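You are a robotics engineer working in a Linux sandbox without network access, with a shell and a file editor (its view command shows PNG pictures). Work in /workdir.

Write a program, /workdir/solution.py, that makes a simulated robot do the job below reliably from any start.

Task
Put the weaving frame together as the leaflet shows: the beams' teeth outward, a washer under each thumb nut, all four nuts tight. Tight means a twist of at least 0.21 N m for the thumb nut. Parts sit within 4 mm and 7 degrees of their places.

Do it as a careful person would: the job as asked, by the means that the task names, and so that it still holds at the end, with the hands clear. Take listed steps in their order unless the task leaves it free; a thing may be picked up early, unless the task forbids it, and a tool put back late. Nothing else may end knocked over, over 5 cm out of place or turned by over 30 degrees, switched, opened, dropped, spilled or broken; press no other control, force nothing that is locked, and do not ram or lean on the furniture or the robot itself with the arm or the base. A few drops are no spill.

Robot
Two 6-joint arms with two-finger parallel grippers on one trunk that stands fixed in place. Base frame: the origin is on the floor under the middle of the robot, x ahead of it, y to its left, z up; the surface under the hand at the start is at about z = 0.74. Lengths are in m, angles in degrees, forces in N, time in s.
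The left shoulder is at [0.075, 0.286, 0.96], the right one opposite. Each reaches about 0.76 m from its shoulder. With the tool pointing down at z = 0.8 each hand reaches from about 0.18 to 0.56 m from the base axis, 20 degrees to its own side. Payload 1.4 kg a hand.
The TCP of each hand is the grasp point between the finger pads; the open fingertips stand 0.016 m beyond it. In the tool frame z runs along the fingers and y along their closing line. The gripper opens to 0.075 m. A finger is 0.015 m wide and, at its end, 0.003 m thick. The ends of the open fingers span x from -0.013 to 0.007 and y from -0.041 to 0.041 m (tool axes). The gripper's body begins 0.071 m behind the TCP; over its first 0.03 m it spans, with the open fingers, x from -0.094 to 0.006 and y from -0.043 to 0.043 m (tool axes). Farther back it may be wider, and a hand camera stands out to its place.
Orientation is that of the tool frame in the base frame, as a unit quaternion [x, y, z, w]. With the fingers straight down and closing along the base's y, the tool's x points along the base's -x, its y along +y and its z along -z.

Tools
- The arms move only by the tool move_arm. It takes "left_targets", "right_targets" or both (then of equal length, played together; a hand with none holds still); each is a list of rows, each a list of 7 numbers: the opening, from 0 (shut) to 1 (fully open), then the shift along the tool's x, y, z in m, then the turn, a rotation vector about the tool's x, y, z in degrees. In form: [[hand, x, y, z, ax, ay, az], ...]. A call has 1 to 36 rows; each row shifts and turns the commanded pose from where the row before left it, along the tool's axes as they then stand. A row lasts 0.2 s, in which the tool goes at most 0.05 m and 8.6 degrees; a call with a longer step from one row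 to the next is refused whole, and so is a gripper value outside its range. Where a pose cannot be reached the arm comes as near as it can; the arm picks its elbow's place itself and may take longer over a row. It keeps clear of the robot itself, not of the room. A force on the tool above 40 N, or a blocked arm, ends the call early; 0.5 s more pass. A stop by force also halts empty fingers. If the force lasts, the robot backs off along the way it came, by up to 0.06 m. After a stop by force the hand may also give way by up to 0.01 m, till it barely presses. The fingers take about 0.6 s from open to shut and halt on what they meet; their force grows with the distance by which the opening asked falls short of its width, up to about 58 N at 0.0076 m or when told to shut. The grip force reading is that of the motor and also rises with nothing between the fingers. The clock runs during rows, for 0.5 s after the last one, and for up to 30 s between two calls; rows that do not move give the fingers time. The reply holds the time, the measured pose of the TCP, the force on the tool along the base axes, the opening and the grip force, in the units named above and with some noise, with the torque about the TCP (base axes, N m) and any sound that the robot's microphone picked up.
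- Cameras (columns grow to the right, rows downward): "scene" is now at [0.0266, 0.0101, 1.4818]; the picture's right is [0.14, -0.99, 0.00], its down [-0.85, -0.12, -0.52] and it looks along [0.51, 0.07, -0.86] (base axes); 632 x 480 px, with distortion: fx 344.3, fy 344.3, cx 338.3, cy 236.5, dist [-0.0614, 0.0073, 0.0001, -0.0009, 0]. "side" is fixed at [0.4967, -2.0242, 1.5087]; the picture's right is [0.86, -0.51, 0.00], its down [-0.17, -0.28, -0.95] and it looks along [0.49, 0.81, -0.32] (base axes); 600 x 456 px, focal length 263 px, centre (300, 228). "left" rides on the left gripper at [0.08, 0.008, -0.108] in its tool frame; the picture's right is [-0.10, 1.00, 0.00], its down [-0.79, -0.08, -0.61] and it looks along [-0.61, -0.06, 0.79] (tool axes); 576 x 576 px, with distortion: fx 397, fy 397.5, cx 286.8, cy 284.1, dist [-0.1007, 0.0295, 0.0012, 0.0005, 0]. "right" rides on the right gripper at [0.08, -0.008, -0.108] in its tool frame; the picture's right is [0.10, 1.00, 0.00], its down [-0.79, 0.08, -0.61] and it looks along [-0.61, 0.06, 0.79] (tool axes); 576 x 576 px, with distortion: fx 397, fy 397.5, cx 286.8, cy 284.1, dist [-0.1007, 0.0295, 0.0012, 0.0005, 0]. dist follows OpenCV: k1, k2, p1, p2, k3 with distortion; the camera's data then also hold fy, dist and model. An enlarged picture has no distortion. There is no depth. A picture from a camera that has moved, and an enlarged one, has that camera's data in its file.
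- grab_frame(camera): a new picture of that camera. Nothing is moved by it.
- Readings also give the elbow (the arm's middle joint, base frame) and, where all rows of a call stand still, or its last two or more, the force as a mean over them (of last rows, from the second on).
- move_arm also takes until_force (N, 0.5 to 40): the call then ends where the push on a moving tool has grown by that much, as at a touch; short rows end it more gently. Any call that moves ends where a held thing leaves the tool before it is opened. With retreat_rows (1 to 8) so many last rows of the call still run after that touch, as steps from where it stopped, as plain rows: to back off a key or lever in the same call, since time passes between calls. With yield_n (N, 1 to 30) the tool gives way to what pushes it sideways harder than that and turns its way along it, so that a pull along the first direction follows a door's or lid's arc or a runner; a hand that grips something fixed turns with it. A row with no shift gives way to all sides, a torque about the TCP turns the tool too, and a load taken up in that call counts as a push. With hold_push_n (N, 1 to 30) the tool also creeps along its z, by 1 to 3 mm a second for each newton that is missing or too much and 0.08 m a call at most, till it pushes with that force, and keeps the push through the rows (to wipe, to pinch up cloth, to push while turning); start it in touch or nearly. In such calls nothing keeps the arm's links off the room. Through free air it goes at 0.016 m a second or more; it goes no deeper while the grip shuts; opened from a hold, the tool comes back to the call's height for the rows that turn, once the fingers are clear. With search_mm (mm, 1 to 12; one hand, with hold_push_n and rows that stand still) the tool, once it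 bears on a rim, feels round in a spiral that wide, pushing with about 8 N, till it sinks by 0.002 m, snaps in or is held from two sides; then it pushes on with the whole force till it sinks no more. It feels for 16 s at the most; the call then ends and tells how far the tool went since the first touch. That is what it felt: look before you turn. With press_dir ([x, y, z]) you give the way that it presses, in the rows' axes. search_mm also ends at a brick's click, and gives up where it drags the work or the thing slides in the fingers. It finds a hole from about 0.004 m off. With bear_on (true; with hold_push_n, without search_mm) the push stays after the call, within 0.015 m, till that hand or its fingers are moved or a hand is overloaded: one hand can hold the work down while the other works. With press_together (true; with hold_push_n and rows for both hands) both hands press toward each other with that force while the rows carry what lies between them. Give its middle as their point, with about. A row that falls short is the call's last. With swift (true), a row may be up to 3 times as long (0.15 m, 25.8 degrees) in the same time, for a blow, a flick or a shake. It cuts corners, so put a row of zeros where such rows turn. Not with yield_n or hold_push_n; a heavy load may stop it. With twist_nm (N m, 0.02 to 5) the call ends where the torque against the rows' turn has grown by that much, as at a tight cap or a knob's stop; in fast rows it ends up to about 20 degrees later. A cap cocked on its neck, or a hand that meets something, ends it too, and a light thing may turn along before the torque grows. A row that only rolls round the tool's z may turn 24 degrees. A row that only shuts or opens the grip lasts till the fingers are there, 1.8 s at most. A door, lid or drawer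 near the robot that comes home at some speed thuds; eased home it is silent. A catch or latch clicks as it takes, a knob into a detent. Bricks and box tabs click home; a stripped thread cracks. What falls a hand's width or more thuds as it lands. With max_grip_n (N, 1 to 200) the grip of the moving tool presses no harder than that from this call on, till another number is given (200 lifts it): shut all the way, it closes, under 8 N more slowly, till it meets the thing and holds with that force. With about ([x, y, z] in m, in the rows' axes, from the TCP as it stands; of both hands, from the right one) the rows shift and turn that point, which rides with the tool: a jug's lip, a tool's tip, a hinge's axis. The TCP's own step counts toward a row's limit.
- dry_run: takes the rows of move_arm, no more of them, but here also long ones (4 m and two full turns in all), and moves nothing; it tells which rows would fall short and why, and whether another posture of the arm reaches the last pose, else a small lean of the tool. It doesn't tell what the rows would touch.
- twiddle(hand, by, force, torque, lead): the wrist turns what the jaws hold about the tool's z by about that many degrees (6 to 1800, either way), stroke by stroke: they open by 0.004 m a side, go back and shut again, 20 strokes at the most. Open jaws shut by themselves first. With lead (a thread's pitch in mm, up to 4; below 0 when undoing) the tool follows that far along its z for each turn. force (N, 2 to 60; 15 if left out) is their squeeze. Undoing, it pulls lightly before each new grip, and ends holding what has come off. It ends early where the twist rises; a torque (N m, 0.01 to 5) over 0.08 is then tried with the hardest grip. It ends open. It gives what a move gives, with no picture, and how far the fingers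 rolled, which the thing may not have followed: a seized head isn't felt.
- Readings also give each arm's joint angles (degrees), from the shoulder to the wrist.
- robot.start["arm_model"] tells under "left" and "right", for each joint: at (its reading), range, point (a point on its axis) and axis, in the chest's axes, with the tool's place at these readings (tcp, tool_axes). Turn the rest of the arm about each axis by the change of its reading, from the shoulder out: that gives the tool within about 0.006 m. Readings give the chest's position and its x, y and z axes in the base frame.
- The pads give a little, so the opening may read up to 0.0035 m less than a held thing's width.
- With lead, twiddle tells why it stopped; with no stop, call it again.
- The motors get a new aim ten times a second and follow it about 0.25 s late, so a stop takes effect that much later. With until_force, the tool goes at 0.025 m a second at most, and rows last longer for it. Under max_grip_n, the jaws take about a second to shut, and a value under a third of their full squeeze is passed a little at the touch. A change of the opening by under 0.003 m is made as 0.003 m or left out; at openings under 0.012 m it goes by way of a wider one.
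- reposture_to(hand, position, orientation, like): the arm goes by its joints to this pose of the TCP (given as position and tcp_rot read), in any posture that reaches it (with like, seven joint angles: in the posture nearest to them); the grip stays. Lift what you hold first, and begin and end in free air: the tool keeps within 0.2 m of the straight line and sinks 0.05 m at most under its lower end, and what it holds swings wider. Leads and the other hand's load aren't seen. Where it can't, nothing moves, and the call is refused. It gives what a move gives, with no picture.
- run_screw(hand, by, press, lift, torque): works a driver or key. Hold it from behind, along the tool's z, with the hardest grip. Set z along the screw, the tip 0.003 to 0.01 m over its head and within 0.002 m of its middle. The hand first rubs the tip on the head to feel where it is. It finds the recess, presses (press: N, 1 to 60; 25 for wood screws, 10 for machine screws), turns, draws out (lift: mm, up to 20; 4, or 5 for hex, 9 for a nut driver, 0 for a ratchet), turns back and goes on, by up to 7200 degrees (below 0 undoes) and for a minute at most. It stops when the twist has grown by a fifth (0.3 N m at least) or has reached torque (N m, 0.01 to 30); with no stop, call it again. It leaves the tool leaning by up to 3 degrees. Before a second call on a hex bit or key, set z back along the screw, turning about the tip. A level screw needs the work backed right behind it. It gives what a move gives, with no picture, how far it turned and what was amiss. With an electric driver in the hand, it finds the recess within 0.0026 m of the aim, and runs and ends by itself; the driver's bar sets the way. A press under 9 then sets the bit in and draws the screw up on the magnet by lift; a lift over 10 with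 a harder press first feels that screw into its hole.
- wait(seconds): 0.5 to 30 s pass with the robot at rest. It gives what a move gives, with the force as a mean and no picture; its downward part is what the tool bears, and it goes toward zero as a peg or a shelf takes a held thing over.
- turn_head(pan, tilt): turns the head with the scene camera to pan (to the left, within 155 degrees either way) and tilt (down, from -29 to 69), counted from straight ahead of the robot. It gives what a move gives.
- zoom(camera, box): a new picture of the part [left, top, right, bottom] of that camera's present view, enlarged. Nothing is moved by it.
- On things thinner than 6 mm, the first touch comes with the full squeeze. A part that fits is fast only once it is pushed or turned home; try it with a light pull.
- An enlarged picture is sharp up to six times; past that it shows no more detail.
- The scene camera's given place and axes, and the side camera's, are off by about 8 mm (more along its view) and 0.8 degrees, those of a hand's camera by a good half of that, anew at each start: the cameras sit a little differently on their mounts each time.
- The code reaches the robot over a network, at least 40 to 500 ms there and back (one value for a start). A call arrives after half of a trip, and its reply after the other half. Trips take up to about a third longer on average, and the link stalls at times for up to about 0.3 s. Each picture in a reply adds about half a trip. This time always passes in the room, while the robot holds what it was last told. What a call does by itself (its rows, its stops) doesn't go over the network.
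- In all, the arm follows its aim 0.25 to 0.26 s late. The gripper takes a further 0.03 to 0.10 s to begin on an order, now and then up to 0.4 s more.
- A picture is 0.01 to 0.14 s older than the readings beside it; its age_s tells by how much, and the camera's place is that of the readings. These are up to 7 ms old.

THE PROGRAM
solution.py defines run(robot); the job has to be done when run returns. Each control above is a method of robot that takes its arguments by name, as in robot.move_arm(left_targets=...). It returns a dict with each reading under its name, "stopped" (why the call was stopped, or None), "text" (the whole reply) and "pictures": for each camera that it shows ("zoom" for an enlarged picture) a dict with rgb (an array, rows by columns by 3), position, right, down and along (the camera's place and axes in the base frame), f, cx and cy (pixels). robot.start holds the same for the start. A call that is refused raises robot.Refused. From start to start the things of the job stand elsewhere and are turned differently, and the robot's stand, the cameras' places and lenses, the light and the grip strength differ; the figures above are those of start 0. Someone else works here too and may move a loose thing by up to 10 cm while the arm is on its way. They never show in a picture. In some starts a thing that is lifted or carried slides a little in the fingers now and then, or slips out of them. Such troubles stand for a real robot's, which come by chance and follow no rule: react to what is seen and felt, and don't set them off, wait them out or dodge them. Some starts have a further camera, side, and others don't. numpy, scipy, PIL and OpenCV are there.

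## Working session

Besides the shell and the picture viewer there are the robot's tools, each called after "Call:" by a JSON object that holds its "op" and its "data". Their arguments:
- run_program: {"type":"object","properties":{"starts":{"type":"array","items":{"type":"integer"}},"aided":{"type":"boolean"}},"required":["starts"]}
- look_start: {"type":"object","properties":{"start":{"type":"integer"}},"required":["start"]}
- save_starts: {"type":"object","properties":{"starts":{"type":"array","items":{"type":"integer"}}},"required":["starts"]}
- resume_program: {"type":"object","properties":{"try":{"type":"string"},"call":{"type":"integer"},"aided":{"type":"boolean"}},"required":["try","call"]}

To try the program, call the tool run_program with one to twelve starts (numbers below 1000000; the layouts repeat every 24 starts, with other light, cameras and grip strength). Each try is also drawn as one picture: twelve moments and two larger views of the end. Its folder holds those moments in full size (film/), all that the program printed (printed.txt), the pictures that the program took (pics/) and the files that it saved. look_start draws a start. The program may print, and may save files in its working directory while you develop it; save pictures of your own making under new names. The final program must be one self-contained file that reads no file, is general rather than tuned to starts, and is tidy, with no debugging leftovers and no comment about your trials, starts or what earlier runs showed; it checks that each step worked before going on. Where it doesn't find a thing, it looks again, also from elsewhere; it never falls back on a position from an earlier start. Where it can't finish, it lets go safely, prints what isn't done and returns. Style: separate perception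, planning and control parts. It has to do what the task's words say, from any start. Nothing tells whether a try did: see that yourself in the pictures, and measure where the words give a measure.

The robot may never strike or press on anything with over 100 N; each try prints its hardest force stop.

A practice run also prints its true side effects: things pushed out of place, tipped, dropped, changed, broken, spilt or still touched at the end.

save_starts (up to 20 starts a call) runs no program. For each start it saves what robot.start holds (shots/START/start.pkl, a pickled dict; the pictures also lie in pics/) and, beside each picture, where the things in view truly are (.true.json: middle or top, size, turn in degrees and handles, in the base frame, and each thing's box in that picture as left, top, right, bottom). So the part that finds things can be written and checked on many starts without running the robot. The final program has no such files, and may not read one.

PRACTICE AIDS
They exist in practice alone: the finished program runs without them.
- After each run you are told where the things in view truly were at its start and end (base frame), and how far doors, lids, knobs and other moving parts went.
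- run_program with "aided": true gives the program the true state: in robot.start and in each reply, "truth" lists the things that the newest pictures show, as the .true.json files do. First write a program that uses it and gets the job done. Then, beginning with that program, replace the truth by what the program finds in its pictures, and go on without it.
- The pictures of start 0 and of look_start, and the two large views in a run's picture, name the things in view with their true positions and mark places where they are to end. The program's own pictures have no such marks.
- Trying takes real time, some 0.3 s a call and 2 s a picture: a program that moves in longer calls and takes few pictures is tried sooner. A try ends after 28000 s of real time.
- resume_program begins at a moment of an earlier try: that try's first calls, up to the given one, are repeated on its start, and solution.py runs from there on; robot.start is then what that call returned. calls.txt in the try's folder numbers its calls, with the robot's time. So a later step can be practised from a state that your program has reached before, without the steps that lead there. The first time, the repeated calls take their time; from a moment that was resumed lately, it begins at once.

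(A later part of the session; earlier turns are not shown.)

```bash
cd /workdir; cat src/25_world.py src/30_vision.py
```

```text
# ======================================================================================
# What is known of the bench: bodies and the height of everything
# ======================================================================================
BOARD_TOP = 0.749
BENCH_TOP = BOARD_TOP - BOARD_THICKNESS


def spread_of(shift_mm, turn_degrees):
    """The covariance of a pose from standard deviations, one for all axes or one for each."""
    return np.diag(np.r_[np.broadcast_to(shift_mm, 3) * MM, np.radians(np.broadcast_to(turn_degrees, 3))] ** 2)


def lying_spread(shift_mm, yaw_degrees):
    """The covariance of a pose that is known to lie flat at a known height."""
    return spread_of((shift_mm, shift_mm, 0.05), (0.03, 0.03, yaw_degrees))


class Body:
    """One real thing. It lies loose, or a carrier (an arm, the base) has it at a pose in its own frame."""

    def __init__(self, kind, pose, level=True):
        self.kind, self.carrier, self.local, self.level = kind, None, pose, level
        self.spread = lying_spread(1, 1.5) if level else spread_of(1.5, 4)
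        self.place = None   # which of its kind's places it fills

    @property
    def pose(self):
        return self.local if self.carrier is None else self.carrier.pose @ self.local

    @property
    def middle(self):
        return apply(self.pose, self.kind.shape.centre)

    def put(self, pose, carrier=None):
        self.carrier, self.local = carrier, pose if carrier is None else inverse(carrier.pose) @ pose


class Terrain:
    """A map of the heights over the bench."""
    CELL = 1.5 * MM
    CORNER, SIZE = np.array([-0.05, -0.95]), (800, 1300)

    def __init__(self, heights=None):
        self.heights = np.full(self.SIZE, BENCH_TOP, np.float32) if heights is None else heights

    @classmethod
    def columns(cls, shape, T):
        """For each solid of a shape: the cells that it covers, and its lowest and highest points there."""
        for solid in shape.solids:
            corners = (apply(T, solid.corners)[:, :2] - cls.CORNER) / cls.CELL
            low, high = np.maximum(corners.min(0), 0), np.minimum(corners.max(0) + 1, cls.SIZE)
            cells = np.mgrid[int(low[0]):max(int(high[0]), 0), int(low[1]):max(int(high[1]), 0)].reshape(2, -1).T
            normals = solid.planes[:, :3] @ T[:3, :3].T
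            rise = np.where(np.abs(normals[:, 2]) < 1e-6, 1e-6, normals[:, 2])
            z = (normals @ T[:3, 3] - solid.planes[:, 3] - (cells * cls.CELL + cls.CORNER) @ normals[:, :2].T) / rise
            bottom, top = z[:, rise < 0].max(1), z[:, rise > 0].min(1)
            yield cells[bottom < top], bottom[bottom < top], top[bottom < top]

    @classmethod
    def underside(cls, shape, T):
        return np.concatenate([np.c_[cells * cls.CELL + cls.CORNER, bottom] for cells, bottom, _ in cls.columns(shape, T)])

    def with_bodies(self, bodies):
        heights = self.heights.copy()
        for body in bodies:
            for cells, _, top in self.columns(body.kind.shape, body.pose):
                heights[tuple(cells.T)] = np.maximum(heights[tuple(cells.T)], top)
        return Terrain(heights)

    def grown(self, margin):
        """The map with everything wider by a margin, or narrower if that is negative."""
        size = 2 * int(round(abs(margin) / self.CELL)) + 1
        kernel = cv2.getStructuringElement(cv2.MORPH_ELLIPSE, (size, size))
        return Terrain((cv2.dilate if margin > 0 else cv2.erode)(self.heights, kernel))

    def height(self, points):
        cells = np.round((points[..., :2] - self.CORNER) / self.CELL).astype(int)
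        return self.heights[np.clip(cells[..., 0], 0, self.SIZE[0] - 1), np.clip(cells[..., 1], 0, self.SIZE[1] - 1)]

    def clearance(self, points):
        """How far the lowest of some points (..., n, 3) stays above the map."""
        return (points[..., 2] - self.height(points)).min(-1)


class Scene:
    """The board, the base and the parts as last seen, and what else stands on the bench."""

    def __init__(self):
        self.board = self.base = None
        self.parts = []
        self.surroundings = Terrain()

    def loose(self, kind=None):
        return [p for p in self.parts if p.carrier is None and kind in (None, p.kind)]

    def seated(self, kind=None):
        return [p for p in self.parts if p.place is not None and kind in (None, p.kind)]

    def vacant(self, kind):
        return [i for i in range(len(kind.places)) if all(p.place != i for p in self.seated(kind))]

    def place_pose(self, kind, place):
        return self.base.pose @ kind.places[place]

    def terrain(self, without=()):
        bodies = [self.board, self.base] + self.loose() + self.seated()
        return self.surroundings.with_bodies([b for b in bodies if b is not None and b not in without])


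def offset_from(kind, pose, goal):
    """How far a part is from a goal: its key points' largest distance sideways, their heights, its angle."""
    goal = kind.nearest(goal, pose)
    apart = apply(pose, kind.keys) - apply(goal, kind.keys)
    return np.linalg.norm(apart[:, :2], axis=1).max(), apart[:, 2], gap(pose, goal)[1]
# ======================================================================================
# Perception: pictures, and fitting the edges of shapes to them
# ======================================================================================
class Picture:
    """A picture with its lens. Camera axes: x to the right, y down, z along the view."""

    def __init__(self, data):
        self.rgb = np.asarray(data["rgb"], np.uint8)
        self.smooth = cv2.GaussianBlur(self.rgb.astype(np.float32), (0, 0), 0.7)
        self.height, self.width = self.rgb.shape[:2]
        self.focal = np.array([data["f"], data.get("fy") or data["f"]], float)
        self.centre = np.array([data["cx"], data["cy"]], float)
        self.dist = np.zeros(5) if data.get("dist") is None else np.array(data["dist"], float)
        self.white = np.array([220.0, 195, 150])
        axes = np.c_[data["right"], data["down"], data["along"]]
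        self.read_pose = frame(data["position"], Rotation.from_matrix(axes).as_matrix())

    def project(self, points):
        """Pixels of points given in camera axes."""
        x, y = np.clip(points[:, :2] / np.maximum(points[:, 2:], 1e-3), -1.8, 1.8).T
        k1, k2, p1, p2, k3 = self.dist
        r2 = x * x + y * y
        radial = 1 + r2 * (k1 + r2 * (k2 + r2 * k3))
        bent = np.c_[x * radial + 2 * p1 * x * y + p2 * (r2 + 2 * x * x),
                     y * radial + p1 * (r2 + 2 * y * y) + 2 * p2 * x * y]
        return bent * self.focal + self.centre

    def rays(self, pixels):
        """Lines of sight of pixels, in camera axes, with z = 1."""
        pixels = np.atleast_2d(pixels).astype(float)
        rays = np.c_[(pixels - self.centre) / self.focal, np.ones(len(pixels))]
        for _ in range(8):
            rays[:, :2] += (pixels - self.project(rays)) / self.focal
        return rays

    def holds(self, pixels, border=3):
        return ((pixels >= border) & (pixels <= [self.width - 1 - border, self.height - 1 - border])).all(1)

    def may_show(self, shape, T):
        """Whether any of a shape, at pose T in camera axes, can be in the picture."""
        centre = apply(T, shape.centre)
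        half = np.maximum(self.centre, [self.width, self.height] - self.centre) / self.focal * 1.2
        return bool(np.all(np.abs(centre[:2]) - half * centre[2] < shape.radius * np.hypot(1, half)))

    def colours(self, pixels):
        """Colours at an array of pixels (..., 2)."""
        grid = pixels.reshape(len(pixels), -1, 2).astype(np.float32)
        found = cv2.remap(self.smooth, grid, None, cv2.INTER_LINEAR, borderMode=cv2.BORDER_REPLICATE)
        return found.reshape(pixels.shape[:-1] + (3,))

    def meets(self, camera, pixels, height):
        """Where the lines of sight of pixels meet a level plane."""
        rays = self.rays(pixels) @ camera[:3, :3].T
        return camera[:3, 3] + rays * ((height - camera[2, 3]) / np.minimum(rays[:, 2:], -0.05))

    def likeness(self, colours, palette):
        """How well colours (..., 3) suit a part's palette, from 0 to 1; `white` is the board's colour here."""
        red, green, blue = np.moveaxis(np.log((colours + 3) / (self.white + 3), dtype=np.float32), -1, 0)
        best = 0
        for ranges in palette:
            inside = [np.minimum(value - low, high - value) / blur
                      for value, (low, high), blur in zip((red - green, blue - green, green), ranges, (0.05, 0.05, 0.15))]
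            best = np.maximum(best, np.clip(np.min(inside, 0) + 0.7, 0, 1))
        return best

    def shows(self, camera, points):
        """Colours at points of the room (..., 3); black outside the picture."""
        seen = apply(inverse(camera), points.reshape(-1, 3))
        pixels = self.project(seen)
        inside = (self.holds(pixels, 0) & (seen[:, 2] > 0)).reshape(points.shape[:-1] + (1,))
        return self.colours(pixels.reshape(points.shape[:-1] + (2,))) * inside


def mosaic(tiles):
    """Joins enlarged pictures of one view into one picture."""
    focal = float(np.median([tile["f"] for tile in tiles]))
    spans = [(np.array([[0, 0], tile["rgb"].shape[1::-1]]) - [tile["cx"], tile["cy"]]) * focal / tile["f"]
             for tile in tiles]
    low = np.min([span[0] for span in spans], 0)
    size = tuple(int(n) for n in np.max([span[1] for span in spans], 0) - low)
    total, weight = np.zeros(size[::-1] + (3,), np.float32), np.zeros(size[::-1], np.float32)
    for tile, span in zip(tiles, spans):
        warp = np.c_[np.eye(2) * focal / tile["f"], span[0] - low]
        inward = cv2.distanceTransform(np.pad(np.ones(tile["rgb"].shape[:2], np.uint8)[2:-2, 2:-2], 2), cv2.DIST_C, 3)
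        share = cv2.warpAffine(inward, warp, size)
        total += cv2.warpAffine(tile["rgb"], warp, size, flags=cv2.INTER_CUBIC) * share[..., None]
        weight += share
    rgb = total / np.maximum(weight, 1e-6)[..., None]
    return Picture(dict(tiles[0], rgb=rgb.round(), f=focal, cx=-low[0], cy=-low[1]))


def hidden(points, scenery):
    """Which points (camera axes) the scenery hides: a list of (shape, pose in camera axes, growth)."""
    lost = np.zeros(len(points), bool)
    rays, ranges = unit(points), np.linalg.norm(points, axis=1)

    def passing(index, centre, radius):
        along = np.clip(rays[index] @ centre, 0, ranges[index])
        return index[np.linalg.norm(rays[index] * along[:, None] - centre, axis=1) < radius]

    for shape, T, grow in scenery:
        near = passing(np.flatnonzero(~lost), apply(T, shape.centre), shape.radius + 2 * abs(grow))
        if len(near):
            back = inverse(T)
            for solid in shape.solids:
                index = passing(near, apply(T, solid.centre), solid.radius + 2 * abs(grow))
                if len(index):
                    lost[index] |= solid.blocks(apply(back, points[index]), back[:3, 3], grow)
    return lost


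class Trace:
    """Points on the visible edges of a shape in one picture, and the picture's edges near them."""
    CHOICES = 3

    def __init__(self, picture, shape, T, scenery, spacing=5.0):
        """T is the shape's pose in camera axes."""
        self.picture = picture
        eye = inverse(T)[:3, 3]
        sight = unit(eye - (shape.a + shape.b) / 2)
        first, second = (sight * shape.first).sum(1), (sight * shape.second).sum(1)
        outline = (first > 0) != (second > 0)
        shown = np.flatnonzero(np.where(shape.round, outline, np.maximum(first, second) > 0.05))
        a, b = apply(T, shape.a[shown]), apply(T, shape.b[shown])
        length = np.linalg.norm(picture.project(a) - picture.project(b), axis=1)
        length[np.maximum(a[:, 2], b[:, 2]) < 0.02] = 0
        marks = np.r_[0, np.cumsum(np.minimum(length, 4000))]
        stations = np.arange(spacing / 2, marks[-1], spacing)
        which = np.searchsorted(marks, stations) - 1
        edge = shown[which]
        share = (stations - marks[which]) / (marks[which + 1] - marks[which])
        run = shape.b[edge] - shape.a[edge]
        local = shape.a[edge] + run * share[:, None]
        seen = apply(T, local)
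        keep = np.flatnonzero(picture.holds(picture.project(seen)) & (seen[:, 2] > 0.02))
        keep = keep[~hidden(seen[keep], scenery)]
        self.edge, self.share, self.local = edge[keep], share[keep], local[keep]
        self.weight, self.outline = shape.weight[self.edge], outline[self.edge]
        self.pixels = picture.project(seen[keep])
        along = unit(picture.project(apply(T, self.local + unit(run[keep]) * 1e-4)) - self.pixels)
        self.normals = np.c_[along[:, 1], -along[:, 0]]
        outward = (shape.first + shape.second)[self.edge]
        out = picture.project(apply(T, self.local + outward * 1e-4)) - self.pixels
        self.normals *= np.where((out * self.normals).sum(1) < 0, -1, 1)[:, None]

    def __len__(self):
        return len(self.local)

    def beside(self, distance):
        """Pixels at a distance outside the shape's outline, or inside if that is negative."""
        return (self.pixels + self.normals * distance)[self.outline]

    def search(self, reach):
        """Finds the strongest edges within reach (pixels) to either side of each point."""
        reach = int(math.ceil(reach))
        offsets = np.arange(-reach - 2, reach + 3)
        line = self.pixels[:, None] + self.normals[:, None] * offsets[:, None]
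        along = self.normals[:, None, ::-1] * [1.5, -1.5]
        strips = [self.picture.colours(line + along * k) for k in (-1, 0, 1)]
        profile = sum(strips) / 3
        slope = np.linalg.norm(profile[:, 2:] - profile[:, :-2], axis=2) / 2
        askew = np.linalg.norm(strips[2] - strips[0], axis=2)[:, 2:-2] / 3
        before, here, after = slope[:, :-2], slope[:, 1:-1], slope[:, 2:]
        peak = (here >= before) & (here > after) & (here > 3) & (askew < 0.6 * here) & self.picture.holds(
            line[:, 2:-2].reshape(-1, 2), 2).reshape(here.shape)
        place = offsets[2:-2] + 0.5 * (before - after) / np.minimum(before - 2 * here + after, -1e-6)
        strength = np.where(peak, here, 0)
        best = np.argsort(-strength, axis=1)[:, :self.CHOICES]
        self.strength = np.take_along_axis(strength, best, 1)
        self.places = np.take_along_axis(place, best, 1) + (self.pixels * self.normals).sum(1)[:, None]

    def equations(self, T, tolerance):
        """Misfits (pixels) at pose T, their weights, and their slopes for shifts in camera axes."""
        seen = apply(T, self.local)
        misfits = (self.picture.project(seen) * self.normals).sum(1)[:, None] - self.places
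        trust = self.strength / (self.strength + 8) / (1 + (misfits / tolerance) ** 2) ** 2
        pick = trust.argmax(1)[:, None]
        misfit, trust = np.take_along_axis(misfits, pick, 1)[:, 0], np.take_along_axis(trust, pick, 1)[:, 0]
        scale = self.normals * self.picture.focal / seen[:, 2:]
        slope = np.c_[scale, -(scale * seen[:, :2]).sum(1) / seen[:, 2]]
        return misfit, trust * self.weight, slope, seen


class Relief:
    """How strongly a picture shows edges of each direction, blurred so that a rough outline finds them."""
    DIRECTIONS = 8

    def __init__(self, picture, step):
        """Step is the size of its cells, in pixels."""
        self.step = step
        size = (picture.width // step, picture.height // step)
        self.small = cv2.resize(picture.smooth[:size[1] * step, :size[0] * step], size, interpolation=cv2.INTER_AREA)
        dx, dy = cv2.Sobel(self.small, -1, 1, 0) / 8, cv2.Sobel(self.small, -1, 0, 1) / 8
        angles = np.arange(self.DIRECTIONS) * math.pi / self.DIRECTIONS
        across = np.array([np.linalg.norm(dx * math.cos(a) + dy * math.sin(a), axis=2) for a in angles])
        edges = np.maximum(across - np.roll(across, self.DIRECTIONS // 2, 0), 0)
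        self.maps = np.array([cv2.GaussianBlur(e / (e + 10), (0, 0), 0.8) for e in edges])

    def sums(self, maps, layers, pixels, weights, shifts):
        """The weighted mean of the maps over some points, for each shift (in cells) of those."""
        cells = np.round((pixels + 0.5) / self.step - 0.5).astype(np.int32)
        x = np.clip(cells[:, :1] + shifts[:, 0], 0, maps.shape[2] - 1)
        y = np.clip(cells[:, 1:] + shifts[:, 1], 0, maps.shape[1] - 1)
        return weights @ maps[layers[:, None], y, x] / max(weights.sum(), 1e-9)

    def match(self, traces, shifts):
        pixels, normals, weights = (np.concatenate([getattr(t, name) for t in traces])
                                    for name in ("pixels", "normals", "weight"))
        layers = np.round(np.arctan2(normals[:, 1], normals[:, 0]) * self.DIRECTIONS / math.pi).astype(int)
        return self.sums(self.maps, layers % self.DIRECTIONS, pixels, weights.astype(np.float32), shifts)


def shifts_within(span, step=1):
    line = np.arange(-(int(span) // step) * step, int(span) + 1, step, dtype=np.int32)
    return np.stack(np.meshgrid(line, line), -1).reshape(-1, 2)


def rounds(doubt):
    """The (reach, tolerance) in pixels of each round of a fit that may start off by so many pixels."""
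    reach = min(max(doubt, 6.0), 36.0)
    return [(r, r / 2.4) for r in reach / 2.0 ** np.arange(4) if r > 4.4] + [(3, 0.9)]


class Unknown:
    """A pose to be fitted, with what is known of it before, and the shapes that move with it."""

    def __init__(self, pose, spread=None, pieces=()):
        self.prior, self.pose, self.spread, self.pieces = pose, pose, spread, list(pieces)
        self.stiffness = np.eye(6) * 1e12 if spread is None else np.linalg.inv(spread)
        self.count = self.support = 0.0   # of its edge points: how many are in view, how well they match
        self.rim = np.zeros((0, 2))       # pixels just inside its outline


class Fit:
    """Fits the pose of a camera's carrier, and of the things that it sees, to the edges in a picture."""
    WORTH = 0.25   # of one edge point, per square pixel: neighbours err alike

    def __init__(self, picture, viewer, mount, things, screens=(), spacing=5.0):
        """Screens are shapes that only hide: (shape, pose in camera axes, growth)."""
        self.picture, self.viewer, self.mount, self.spacing = picture, viewer, mount, spacing
        self.things, self.screens = list(things), list(screens)

    def traces(self, spacing=None):
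        back = inverse(self.viewer.pose @ self.mount)
        pieces = [(i, shape, local, back @ thing.pose @ local)
                  for i, thing in enumerate(self.things) for shape, local in thing.pieces]
        scenery = self.screens + [(shape, T, -0.1 * MM) for _, shape, _, T in pieces]
        found = [(i, local, Trace(self.picture, shape, T, scenery, spacing or self.spacing))
                 for i, shape, local, T in pieces if self.picture.may_show(shape, T)]
        return [item for item in found if len(item[2])]

    def run(self, schedule):
        unknowns = [self.viewer] + self.things
        for reach, tolerance in schedule:
            traces = self.traces()
            for _, _, trace in traces:
                trace.search(reach)
            for _ in range(5):
                H, g = self.normal_equations(traces, tolerance)
                for unknown, step in zip(unknowns, np.linalg.solve(H, -g).reshape(-1, 6)):
                    unknown.pose = nudged(unknown.pose, step)
        spread = np.linalg.inv(H)
        for i, unknown in enumerate(unknowns):
            unknown.spread = spread[6 * i:6 * i + 6, 6 * i:6 * i + 6]
        for i, thing in enumerate(self.things):
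            thing.rim = np.concatenate([np.zeros((0, 2))] + [trace.beside(-2.5) for j, _, trace in traces if j == i])
        self.viewer.count = sum(thing.count for thing in self.things)
        self.viewer.support = sum(thing.count * thing.support for thing in self.things) / max(self.viewer.count, 1e-9)
        return self

    def normal_equations(self, traces, tolerance):
        unknowns = [self.viewer] + self.things
        H, g = np.zeros((6 * len(unknowns),) * 2), np.zeros(6 * len(unknowns))
        for i, unknown in enumerate(unknowns):
            H[6 * i:6 * i + 6, 6 * i:6 * i + 6] = unknown.stiffness
            g[6 * i:6 * i + 6] = unknown.stiffness @ step_between(unknown.prior, unknown.pose)
        camera = self.viewer.pose @ self.mount
        counts, matched = np.zeros((2, len(self.things)))
        for i, local, trace in traces:
            pose = self.things[i].pose
            misfit, weight, slope, seen = trace.equations(inverse(camera) @ pose @ local, tolerance)
            slope, points = slope @ camera[:3, :3].T, apply(camera, seen)
            J = np.c_[-slope, np.cross(slope, points - self.viewer.pose[:3, 3]),
                      slope, np.cross(points - pose[:3, 3], slope)]
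            index = np.r_[0:6, 6 * i + 6:6 * i + 12]
            H[np.ix_(index, index)] += self.WORTH * J.T @ (J * weight[:, None])
            g[index] += self.WORTH * J.T @ (misfit * weight)
            counts[i] += trace.weight.sum()
            matched[i] += weight.sum()
        for thing, count, match in zip(self.things, counts, matched):
            thing.count, thing.support = count, match / max(count, 1e-9)
        return H, g

    def sweep(self, span):
        """Likely poses of the viewer when the picture may be off by up to span pixels, best first."""
        relief, shifts = Relief(self.picture, 4), shifts_within(span / 4)
        start, found = self.viewer.pose, []
        for roll, advance in itertools.product((-6, -4, -2, 0, 2, 4, 6), (-14, 0, 14)):
            camera = start @ self.mount @ at(z=advance, yaw=roll)
            self.viewer.pose = camera @ inverse(self.mount)
            traces = [trace for _, _, trace in self.traces(12)]
            if traces:
                scores = relief.match(traces, shifts)
                x, y = shifts[scores.argmax()] * relief.step / self.picture.focal
                found.append((scores.max(), camera @ frame(R=rot([y, -x, 0])) @ inverse(self.mount)))
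        self.viewer.pose = start
        return [pose for _, pose in sorted(found, key=lambda item: -item[0])]
```

```bash
cd /workdir; cat src/32_finding.py src/34_tracking.py
```

```text
# ======================================================================================
# Perception: finding the board and the parts
# ======================================================================================
SURE, LIKELY = 0.85, 0.6   # marks of a fit


def level_grid(T, half_x, half_y, cell):
    """Points of the plane z = 0 of a frame, as an array (x, y, 3)."""
    x, y = np.meshgrid(np.arange(-half_x, half_x + 1e-9, cell), np.arange(-half_y, half_y + 1e-9, cell), indexing="ij")
    return apply(T, np.stack([x, y, 0 * x], -1))


def find_board(picture):
    """The board's rough pose: the rectangle of its size that is lighter than its surroundings all round."""
    cell, band = 0.005, 3
    half = np.round(BOARD_HALF / cell).astype(int)
    best = (12.0, None)
    for yaw in range(-30, 31, 2):
        origin = frame((0.5, 0, BOARD_TOP)) @ turn(EZ, yaw)
        points = level_grid(origin, 0.45, 0.85, cell)
        red = picture.shows(picture.read_pose, points)[..., 0]
        rises = []
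        for axis, size in ((0, (2 * half[1], band)), (1, (band, 2 * half[0]))):
            strip = cv2.blur(red, size)
            rises += [np.roll(strip, side * (half[axis] - 2), axis) - np.roll(strip, side * (half[axis] + 2), axis)
                      for side in (-1, 1)]
        score = (np.min(rises, 0) + np.mean(rises, 0))[half[0]:-half[0], half[1]:-half[1]] / 2
        if score.max() > best[0]:
            x, y = np.unravel_index(score.argmax(), score.shape) + half
            best = (score.max(), frame(points[x, y], origin[:3, :3]))
    return best[1]


def set_white(picture, camera, board):
    """Takes the board's colour in this picture as its white, if enough of the board shows."""
    colours = picture.shows(camera, level_grid(board, 0.15, 0.41, 0.006)).reshape(-1, 3)
    colours = colours[colours[:, 0] > 100]
    if len(colours) > 30:
        picture.white = np.median(colours, 0)


def mark_of(part, kind, picture):
    """How well a fitted part agrees with the picture in edges and colour: about 1 if it is really there."""
    if part.count < 10 or not len(part.rim):
        return 0.0
    colour = picture.likeness(picture.colours(part.rim[None]), kind.colours).mean()
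    return float(part.support * (0.6 + 0.8 * colour) / kind.contrast)


def attitudes(kind, any_tilt):
    """Rotations to try for a part: the ways it can lie, at all headings, or else all tilts."""
    period = 360 if kind.axis is None and len(kind.spins) == 1 else 180
    if not any_tilt:
        step = min(15.0, math.degrees(5 * MM / kind.shape.radius))
        if kind.axis is not None and kind.axis @ EZ:
            return [turn(EZ, yaw)[:3, :3] for yaw in (0, 15)]
        return [(turn(EZ, yaw) @ rest)[:3, :3] for rest in kind.rests
                for yaw in np.arange(0, period if rest[2, 2] ** 2 > 0.5 else 360, step)]
    small = kind.shape.radius < 0.05
    tilts = np.arange(18, 180 if kind.axis is None else 91, 18) if small else (9, 18, 28)
    rolls = np.arange(0, period, 18 if small else 4) if kind.axis is None or not small else [0]
    return [(turn((math.cos(a), math.sin(a), 0), tilt) @ turn(EZ, roll))[:3, :3] for tilt in tilts for roll in rolls
            for a in np.linspace(0, 2 * math.pi, 4 + int(16 * math.sin(math.radians(tilt))), endpoint=False)]


class Finder:
    """Finds parts in one picture whose camera pose is known."""

    def __init__(self, picture, camera, board, screens=()):
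        self.picture, self.camera, self.board, self.screens = picture, camera, board, list(screens)
        self.back = inverse(camera)
        set_white(picture, camera, board.pose)
        ahead = picture.meets(camera, np.array([picture.width, picture.height]) / 2, BOARD_TOP)[0]
        scale = picture.focal[0] / apply(self.back, ahead)[2]
        self.relief = Relief(picture, max(1, int(round(1.3 * MM * scale))))
        self.cell = self.relief.step / scale
        self.scenery, self.terrain = [], None

    def find(self, kind, wanted, known, guesses):
        """Up to `wanted` more parts of a kind; guesses are poses to try first, as (pose, lies flat)."""
        known, found = list(known), []
        self.take_in(known)
        likeness = self.picture.likeness(self.relief.small, kind.colours)

        def accept(candidates, least):
            for mark, body in sorted(candidates, key=lambda item: -item[0]):
                if mark > least and len(found) < wanted and not any(overlap(body, other) for other in known + found):
                    found.append(body)
            self.take_in(known + found)

        doubtful = [self.judge(kind, pose, level, 1.5) for pose, level in guesses]
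        accept(doubtful, SURE)
        for any_tilt in (False, True):
            tried = []
            while len(found) < wanted and len(tried) < wanted + (1 if any_tilt else 4):
                fresh = [seed for seed in self.seeds(kind, found + known)
                         if all(np.linalg.norm(seed - old) > 8 * self.relief.step for old in tried)]
                if not fresh:
                    break
                tried.append(fresh[0])
                doubtful += self.search(kind, fresh[0], likeness, any_tilt)
                accept(doubtful, SURE)
        accept(doubtful, LIKELY)
        return found

    def take_in(self, bodies):
        self.scenery = self.screens + [(b.kind.shape, self.back @ b.pose, -0.1 * MM) for b in [self.board] + bodies]
        self.terrain = Terrain().with_bodies([self.board] + bodies).grown(-Terrain.CELL)

    def seeds(self, kind, bodies):
        """Pixels where the kind's colour gathers on or near the board, away from the known bodies."""
        likeness = self.picture.likeness(self.relief.small, kind.colours[:1])
        free = np.ones(likeness.shape, np.uint8)
        for body in bodies:
            for solid in body.kind.shape.solids:
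                outline = self.picture.project(apply(self.back @ body.pose, solid.corners)) / self.relief.step
                cv2.fillConvexPoly(free, cv2.convexHull(outline.astype(np.int32)), 0)
        radius = kind.shape.radius / self.cell
        mass = cv2.GaussianBlur(likeness * cv2.erode(free, np.ones((3, 3))), (0, 0), radius * 0.45)
        peaks = np.argwhere((mass == cv2.dilate(mass, np.ones((int(radius) | 1,) * 2))) & (mass > 0.06))
        if not len(peaks):
            return []
        pixels = (peaks[:, ::-1] + 0.5) * self.relief.step
        spots = apply(inverse(self.board.pose), self.picture.meets(self.camera, pixels, BOARD_TOP + 0.01))
        off = np.linalg.norm(np.maximum(np.abs(spots[:, :2]) - BOARD_HALF, 0), axis=1)
        rank = mass[tuple(peaks.T)] / (1 + (off / 0.04) ** 2)
        return [pixels[i] for i in np.argsort(-rank) if off[i] < 0.16]

    def search(self, kind, seed, likeness, any_tilt):
        """The best few fits of a part near a pixel, as (mark, body)."""
        span = kind.shape.radius * 0.6 / self.cell + 3
        shifts = shifts_within(span, 1 if span < 14 else 2)
        middle = self.picture.meets(self.camera, seed, BOARD_TOP + 0.012)[0]
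        rough = []
        for R in attitudes(kind, any_tilt):
            pose = frame(middle - R @ kind.shape.centre, R)
            trace = Trace(self.picture, kind.shape, self.back @ pose, [], (3 + span / 12) * self.relief.step)
            if trace.outline.sum() > 5:
                inner, outer = (self.relief.sums(likeness[None], np.zeros(len(rim), int), rim, np.ones(len(rim)), shifts)
                                for rim in (trace.beside(k * self.relief.step) for k in (-2, 3)))
                scores = self.relief.match([trace], shifts) + 0.25 * (inner - 0.5 * outer)
                moved = self.picture.meets(self.camera, seed + shifts[scores.argmax()] * self.relief.step, middle[2])
                rough.append((scores.max(), shifted(pose, moved[0] - middle)))
        rough.sort(key=lambda item: -item[0])
        fitted = [self.refine(kind, pose, spread_of(4, 9), []) for _, pose in rough[:12 if any_tilt else 5]]
        fitted.sort(key=lambda item: -item[0])
        return [result for _, unknown in fitted[:2] for result in self.settle(kind, unknown.pose)]

    def refine(self, kind, pose, spread, scenery):
        part = Unknown(pose, spread, [(kind.shape, np.eye(4))])
        Fit(self.picture, Unknown(self.camera), np.eye(4), [part], scenery, 3).run(rounds(6) * 2)
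        whole = Trace(self.picture, kind.shape, self.back @ part.pose, [], 3).weight.sum()
        return mark_of(part, kind, self.picture) * min(1.0, 0.6 + 0.6 * part.count / max(whole, 1)), part

    def judge(self, kind, pose, level, leeway_mm):
        spread = lying_spread(leeway_mm, 3) if level else spread_of(leeway_mm, 4)
        mark, part = self.refine(kind, pose, spread, self.scenery)
        body = Body(kind, part.pose, level)
        if not level:
            sight = unit(body.middle - self.camera[:3, 3]) * 6 * MM
            body.spread[:3, :3] += np.outer(sight, sight)
        return mark, body

    def settle(self, kind, pose):
        """A part's fits when it is slid along the line of sight until it rests on something."""
        axis = EZ if kind.axis is None else kind.axis
        ups = np.array([(rest @ spin)[2, :3] for rest in kind.rests for spin in kind.spins])
        up = ups[(ups @ pose[2, :3]).argmax()]
        if kind.axis is not None and not axis @ EZ:
            up = unit(pose[2, :3] - axis * (pose[2, :3] @ axis))
        middle = apply(pose, kind.shape.centre)
        lean = angle_between(pose[:3, :3] @ up, EZ)
        tries = [(pose, False)] if lean > 2.5 else []
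        if lean < 10:
            tries.append((turned_about(pose, middle, aligning(pose[:3, :3] @ up, EZ)), True))
        results = []
        for pose, level in tries:
            under = Terrain.underside(kind.shape, pose)
            under = under[np.argsort(under[:, 2])][::max(1, len(under) // 600)]
            slides = unit(middle - self.camera[:3, 3]) * np.arange(-70, 40, 0.5)[:, None] * MM
            gaps = self.terrain.clearance(under + slides[:, None])
            for i in np.flatnonzero((gaps[:-1] > 0) & (gaps[1:] <= 0) & (gaps[:-1] < 2 * MM))[-2:]:
                mark, body = self.judge(kind, shifted(pose, slides[i] - EZ * gaps[i]), level, 1)
                results.append((mark + 0.06 * level, body))
        return results


def overlap(one, other):
    """Whether two bodies would be inside each other."""
    if np.linalg.norm(one.middle - other.middle) > one.kind.shape.radius + other.kind.shape.radius:
        return False
    if one.kind is other.kind:
        return np.linalg.norm(one.middle - other.middle) < 0.015
    return other.kind.shape.distance(apply(inverse(other.pose), one.middle[None]))[0] < -5 * MM
# ======================================================================================
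# Perception: keeping the scene and the hands up to date
# ======================================================================================
class Setback(Exception):
    """A step has not worked out; the scene has to be looked over again."""


def obstacles(picture, camera, scene):
    """A height map of what stands beside and behind the board: wherever the bench's own colour is hidden."""
    terrain = Terrain()
    cells = np.stack(np.mgrid[0:Terrain.SIZE[0]:2, 0:Terrain.SIZE[1]:2], -1) * Terrain.CELL + Terrain.CORNER
    points = np.insert(cells, 2, BENCH_TOP, axis=2)
    local = apply(inverse(scene.board.pose), points)
    beyond = (np.abs(local[..., :2]) - BOARD_HALF).max(-1)
    logs = np.log(picture.shows(camera, points) + 3)
    tint = logs[..., [0, 2]] - logs[..., 1:2]
    bench = np.median(tint[(beyond > 0.01) & (beyond < 0.03)], 0)
    hidden_bench = (np.linalg.norm(tint - bench, axis=2) > 0.17) & (beyond > 0.012) & (local[..., 0] > -0.12)
    for part in scene.parts:
        outline = picture.meets(camera, picture.project(apply(inverse(camera) @ part.pose, part.kind.shape.corners)), BENCH_TOP)
        hull = cv2.convexHull(((outline[:, 1::-1] - Terrain.CORNER[::-1]) / Terrain.CELL / 2).astype(np.int32))
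        hidden_bench &= cv2.fillConvexPoly(np.ones(beyond.shape, np.uint8), hull, 0) > 0
    taken = cv2.morphologyEx(hidden_bench.astype(np.uint8), cv2.MORPH_OPEN, np.ones((7, 7))) > 0
    behind = (local[..., 0] > BOARD_HALF[0]) & (np.abs(local[..., 1]) < BOARD_HALF[1]) | (local[..., 0] > 0.3)
    heights = BENCH_TOP + taken * np.where(behind, 0.36, 0.09)
    heights[(cells[..., 0] < 0.12) & (np.abs(cells[..., 1]) < 0.17)] = 1.3   # the robot's own trunk
    terrain.heights[:] = np.kron(heights, np.ones((2, 2)))
    return terrain


def finger_mount(pictures, mount):
    """The hand camera's pose in the tool frame, corrected by where the open fingertips show in its pictures."""
    lens = pictures[0]
    grey = np.sort([picture.smooth.max(2) for picture in pictures], axis=0)[-2]
    tips = np.array([[5.5, -38.8, 16], [5.5, 38.8, 16]]) * MM
    roots = np.array([[0, -42, -40], [0, 42, -40]]) * MM
    back, rays = inverse(mount), []
    for tip, root in zip(tips, roots):
        expected, neck, inside = lens.project(apply(back, [tip, tip * [1, 1.05, 0], root]))
        ahead = unit(expected - neck)
        across = np.array([ahead[1], -ahead[0]])
        along, aside = np.arange(-70, 50, 0.2), np.arange(-50, 50, 0.2)
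        grid = expected + along[:, None, None] * ahead + aside[:, None] * across
        patch = cv2.remap(grey, grid.astype(np.float32), None, cv2.INTER_LINEAR)
        level = (np.percentile(patch, 5) + np.percentile(patch, 80)) / 2
        labels = cv2.connectedComponents((patch < level).astype(np.uint8))[1]
        finger = labels == np.bincount(labels[0], labels[0] > 0).argmax()
        end = np.flatnonzero(finger.any(1)).max()
        section = aside[finger[max(end - 14, 0)]]
        if end > len(along) - 5 or not 5 < np.ptp(section) < 14:
            return None
        rays.append(unit(lens.rays(expected + along[end] * ahead + section.mean() * across)[0]) @ mount[:3, :3].T)
    planes = [np.eye(3) - np.outer(ray, ray) for ray in rays]
    position = np.linalg.solve(sum(planes), sum(plane @ tip for plane, tip in zip(planes, tips)))
    return frame(position, mount[:3, :3]) if np.linalg.norm(position - mount[:3, 3]) < 0.025 else None


class Eyes:
    """Takes pictures and brings the scene and the arms' calibration up to date with them."""
    TILE = np.array([158, 120])

    def __init__(self, robot, scene, arms):
        self.robot, self.scene, self.arms = robot, scene, arms

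    def picture(self, camera, box=None):
        if box is None:
            return self.robot.grab_frame(camera=camera)["pictures"][camera]
        return self.robot.zoom(camera=camera, box=[int(edge) for edge in box])["pictures"]["zoom"]

    def find_board(self):
        """Turns the head to the board and fixes the board's pose, which all else is measured against."""
        for pan, tilt in ((8, 57), (35, 55), (-25, 55), (8, 40)):
            self.robot.turn_head(pan=pan, tilt=tilt)
            picture = Picture(self.picture("scene"))
            rough = find_board(picture)
            for pose in () if rough is None else (rough, rough @ turn(EZ, 180)):
                board = Unknown(pose, lying_spread(20, 2), [(BOARD.shape, np.eye(4))])
                viewer = Unknown(picture.read_pose, spread_of(9, 0.8))
                Fit(picture, viewer, np.eye(4), [board], spacing=3).run(rounds(12))
                if board.support > 0.42:
                    self.scene.board = Body(BOARD, board.pose)
                    self.robot.turn_head(pan=heading(board.pose[:3, 3] - viewer.pose[:3, 3]), tilt=57)
                    return
        raise Setback("the board is not in sight")

    def survey(self):
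        """Finds the base and all loose parts with the scene camera."""
        scene = self.scene
        whole = Picture(self.picture("scene"))
        board = Unknown(scene.board.pose, None, [(BOARD.shape, np.eye(4))])
        viewer = Unknown(whole.read_pose, spread_of(12, 1))
        Fit(whole, viewer, np.eye(4), [board], spacing=3).run(rounds(20))
        region = level_grid(scene.board.pose @ at(10), 0.23, 0.55, 0.01).reshape(-1, 3)
        pixels = whole.project(apply(inverse(viewer.pose), region))
        low, high = np.maximum(pixels.min(0), 0), np.minimum(pixels.max(0), [whole.width, whole.height])
        counts = np.ceil((high - low - 8) / (self.TILE - 8)).astype(int)
        corners = itertools.product(*(np.linspace(a, b, n) for a, b, n in zip(low, high - self.TILE, counts)))
        close = mosaic([self.picture("scene", np.r_[corner, corner + self.TILE]) for corner in corners])
        Fit(close, viewer, np.eye(4), [board]).run(rounds(12))
        if board.support < 0.35:
            raise Setback("the board does not show where it was")
        finder = Finder(close, viewer.pose, scene.board)
        self.find_base(finder)
        earlier = scene.loose()
        scene.parts = [part for part in scene.parts if part not in earlier]
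        self.find_parts(finder, earlier)
        scene.surroundings = obstacles(whole, viewer.pose, scene)

    def find_base(self, finder):
        scene = self.scene
        guess = scene.board.pose @ BASE.holders[0] if scene.base is None else scene.base.pose
        found = finder.find(BASE, 1, [], [(guess, True)])
        if not found:
            raise Setback("the base is not in sight")
        scene.base = scene.base or found[0]
        scene.base.local, scene.base.spread = found[0].local, found[0].spread

    def find_parts(self, finder, earlier=(), kinds=(BEAM, COMB, BAR, BLOCK, NUT, WASHER)):
        """Adds to the scene the missing parts that a finder can see."""
        scene = self.scene
        for kind in kinds:
            wanted = len(kind.places) - sum(part.kind is kind for part in scene.parts)
            guesses = [(part.pose, part.level) for part in earlier if part.kind is kind]
            guesses += [(scene.board.pose @ holder, True) for holder in kind.holders]
            guesses += [(scene.place_pose(kind, place), True) for place in scene.vacant(kind)]
            if wanted:
                scene.parts += finder.find(kind, wanted, [scene.base] + scene.loose() + scene.seated(), guesses)

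    def screens(self, arm, camera):
        """What hides the bench from a hand's camera: the hands, and what this one holds."""
        screens = [(arm.shape, inverse(arm.mount), 2.5 * MM)]
        screens += [(other.shape, inverse(camera) @ other.pose, 6 * MM) for other in self.arms if other is not arm]
        if arm.load is not None:
            screens.append((arm.load.kind.shape, inverse(arm.mount) @ arm.load.local, 1.5 * MM))
        return screens

    def look(self, arm, focus=None, zoom=1.0, pressing=False):
        """Takes a picture with a hand's camera, enlarged about the focus, and goes over it."""
        box = None
        if zoom > 1:
            half = arm.lens.width / zoom / 2
            middle = arm.lens.project(apply(inverse(arm.pose @ arm.mount), focus.middle[None]))[0]
            middle = np.clip(middle, half, arm.lens.width - half)
            box = np.r_[middle - half, middle + half]
        return self.go_over(arm, Picture(self.picture(arm.side, box)), focus, pressing)

    def go_over(self, arm, picture, focus=None, pressing=False):
        """Updates the hand, its load and the things in its picture; returns the focus's mark.

        A hand that presses on something bends, so the arm's calibration does not learn from it.
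        """
        scene = self.scene
        tool, spread = arm.calibration.estimate()
        spread = spread + spread_of(2, 0.5) * pressing
        bodies = [scene.board, scene.base] + scene.loose() + [p for p in scene.seated() if p is focus]
        bodies = [b for b in bodies if b in (scene.board, scene.base)
                  or picture.may_show(b.kind.shape, inverse(tool @ arm.mount) @ b.pose)]

        def prepared(start):
            things = [Unknown(b.pose, self.leeway(b, b is focus), [(b.kind.shape, np.eye(4))]) for b in bodies]
            things[1].pieces += [(p.kind.shape, p.local) for p in scene.seated() if p is not focus]
            viewer = Unknown(tool, spread)
            viewer.pose = start
            return Fit(picture, viewer, arm.mount, things, self.screens(arm, start @ arm.mount))

        doubt = 3 * picture.focal[0] / 0.17 * math.sqrt(np.trace(spread[:3, :3]) / 3 + (0.8 * MM) ** 2)
        fit = prepared(tool).run(rounds(doubt))
        if doubt > 25 or fit.viewer.support < 0.33:
            starts = prepared(tool).sweep(min(max(2 * doubt, 40), 130))[:3]
            fit = max([fit] + [prepared(start).run(rounds(14)) for start in starts], key=lambda f: f.viewer.support)
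        if fit.viewer.support < 0.25 and fit.viewer.count > 40:
            raise Setback(f"the {arm.side} hand's picture does not match the scene")
        if not pressing:
            arm.calibration.learn(fit.viewer.pose, fit.viewer.spread)
        arm.bend = step_between(arm.calibration.estimate()[0], fit.viewer.pose)
        camera = fit.viewer.pose @ arm.mount
        picture.white = arm.lens.white
        set_white(picture, camera, scene.board.pose)
        arm.lens.white, arm.view = picture.white, picture
        marks = {}
        for body, thing in zip(bodies[1:], fit.things[1:]):
            marks[body] = thing.support / 0.5 if body is scene.base else mark_of(thing, body.kind, picture)
            if marks[body] > LIKELY:
                body.put(thing.pose, body.carrier)
                body.spread = thing.spread
        if arm.load is not None:
            marks[arm.load] = self.fit_load(arm, picture, camera)
        return marks.get(focus, 0.0)

    @staticmethod
    def leeway(body, in_focus):
        """The covariance that a body's pose starts a fit with."""
        if body.kind is BOARD:
            return None
        shift = 3 if body.kind is BAR else 1 if in_focus else 0.2
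        turning = math.degrees(shift * MM / body.kind.shape.radius)
        return body.spread + (lying_spread if body.level else spread_of)(shift, turning)

    def fit_load(self, arm, picture, camera):
        """Updates how the load sits in the fingers, where it may have slid; returns its mark."""
        load, scene = arm.load, self.scene
        screens = [(arm.shape, inverse(arm.mount), 0.8 * MM)]
        screens += [(b.kind.shape, inverse(camera) @ b.pose, -0.2 * MM) for b in [scene.board, scene.base] + scene.seated()]

        def fitted(spread, doubt_mm):
            part = Unknown(load.local, spread, [(load.kind.shape, np.eye(4))])
            Fit(picture, Unknown(np.eye(4)), arm.mount, [part], screens, 3).run(rounds(doubt_mm * picture.focal[0] / 140))
            return part

        steady = fitted(load.spread + spread_of((0.2, 0.2, 0.2), 0.4), 3)
        slid = fitted(spread_of((5, 0.6, 5), (2, 10, 2)), 9)
        part = slid if slid.support > steady.support + 0.03 else steady
        mark = mark_of(part, load.kind, picture)
        if mark > LIKELY:
            load.local, load.spread = part.pose, part.spread
        return mark

    def find_again(self, arm, part):
        """Searches a hand's last picture for a loose part that is not as it was thought to be."""
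        scene, camera = self.scene, arm.pose @ arm.mount
        finder = Finder(arm.view, camera, scene.board, self.screens(arm, camera))
        others = [scene.base] + [p for p in scene.loose() + scene.seated() if p is not part]
        found = finder.find(part.kind, 1, others, [(part.pose, part.level)])
        if not found:
            raise Setback(f"a {part.kind.name} is not where it was")
        part.local, part.level, part.spread = found[0].local, found[0].level, found[0].spread
```

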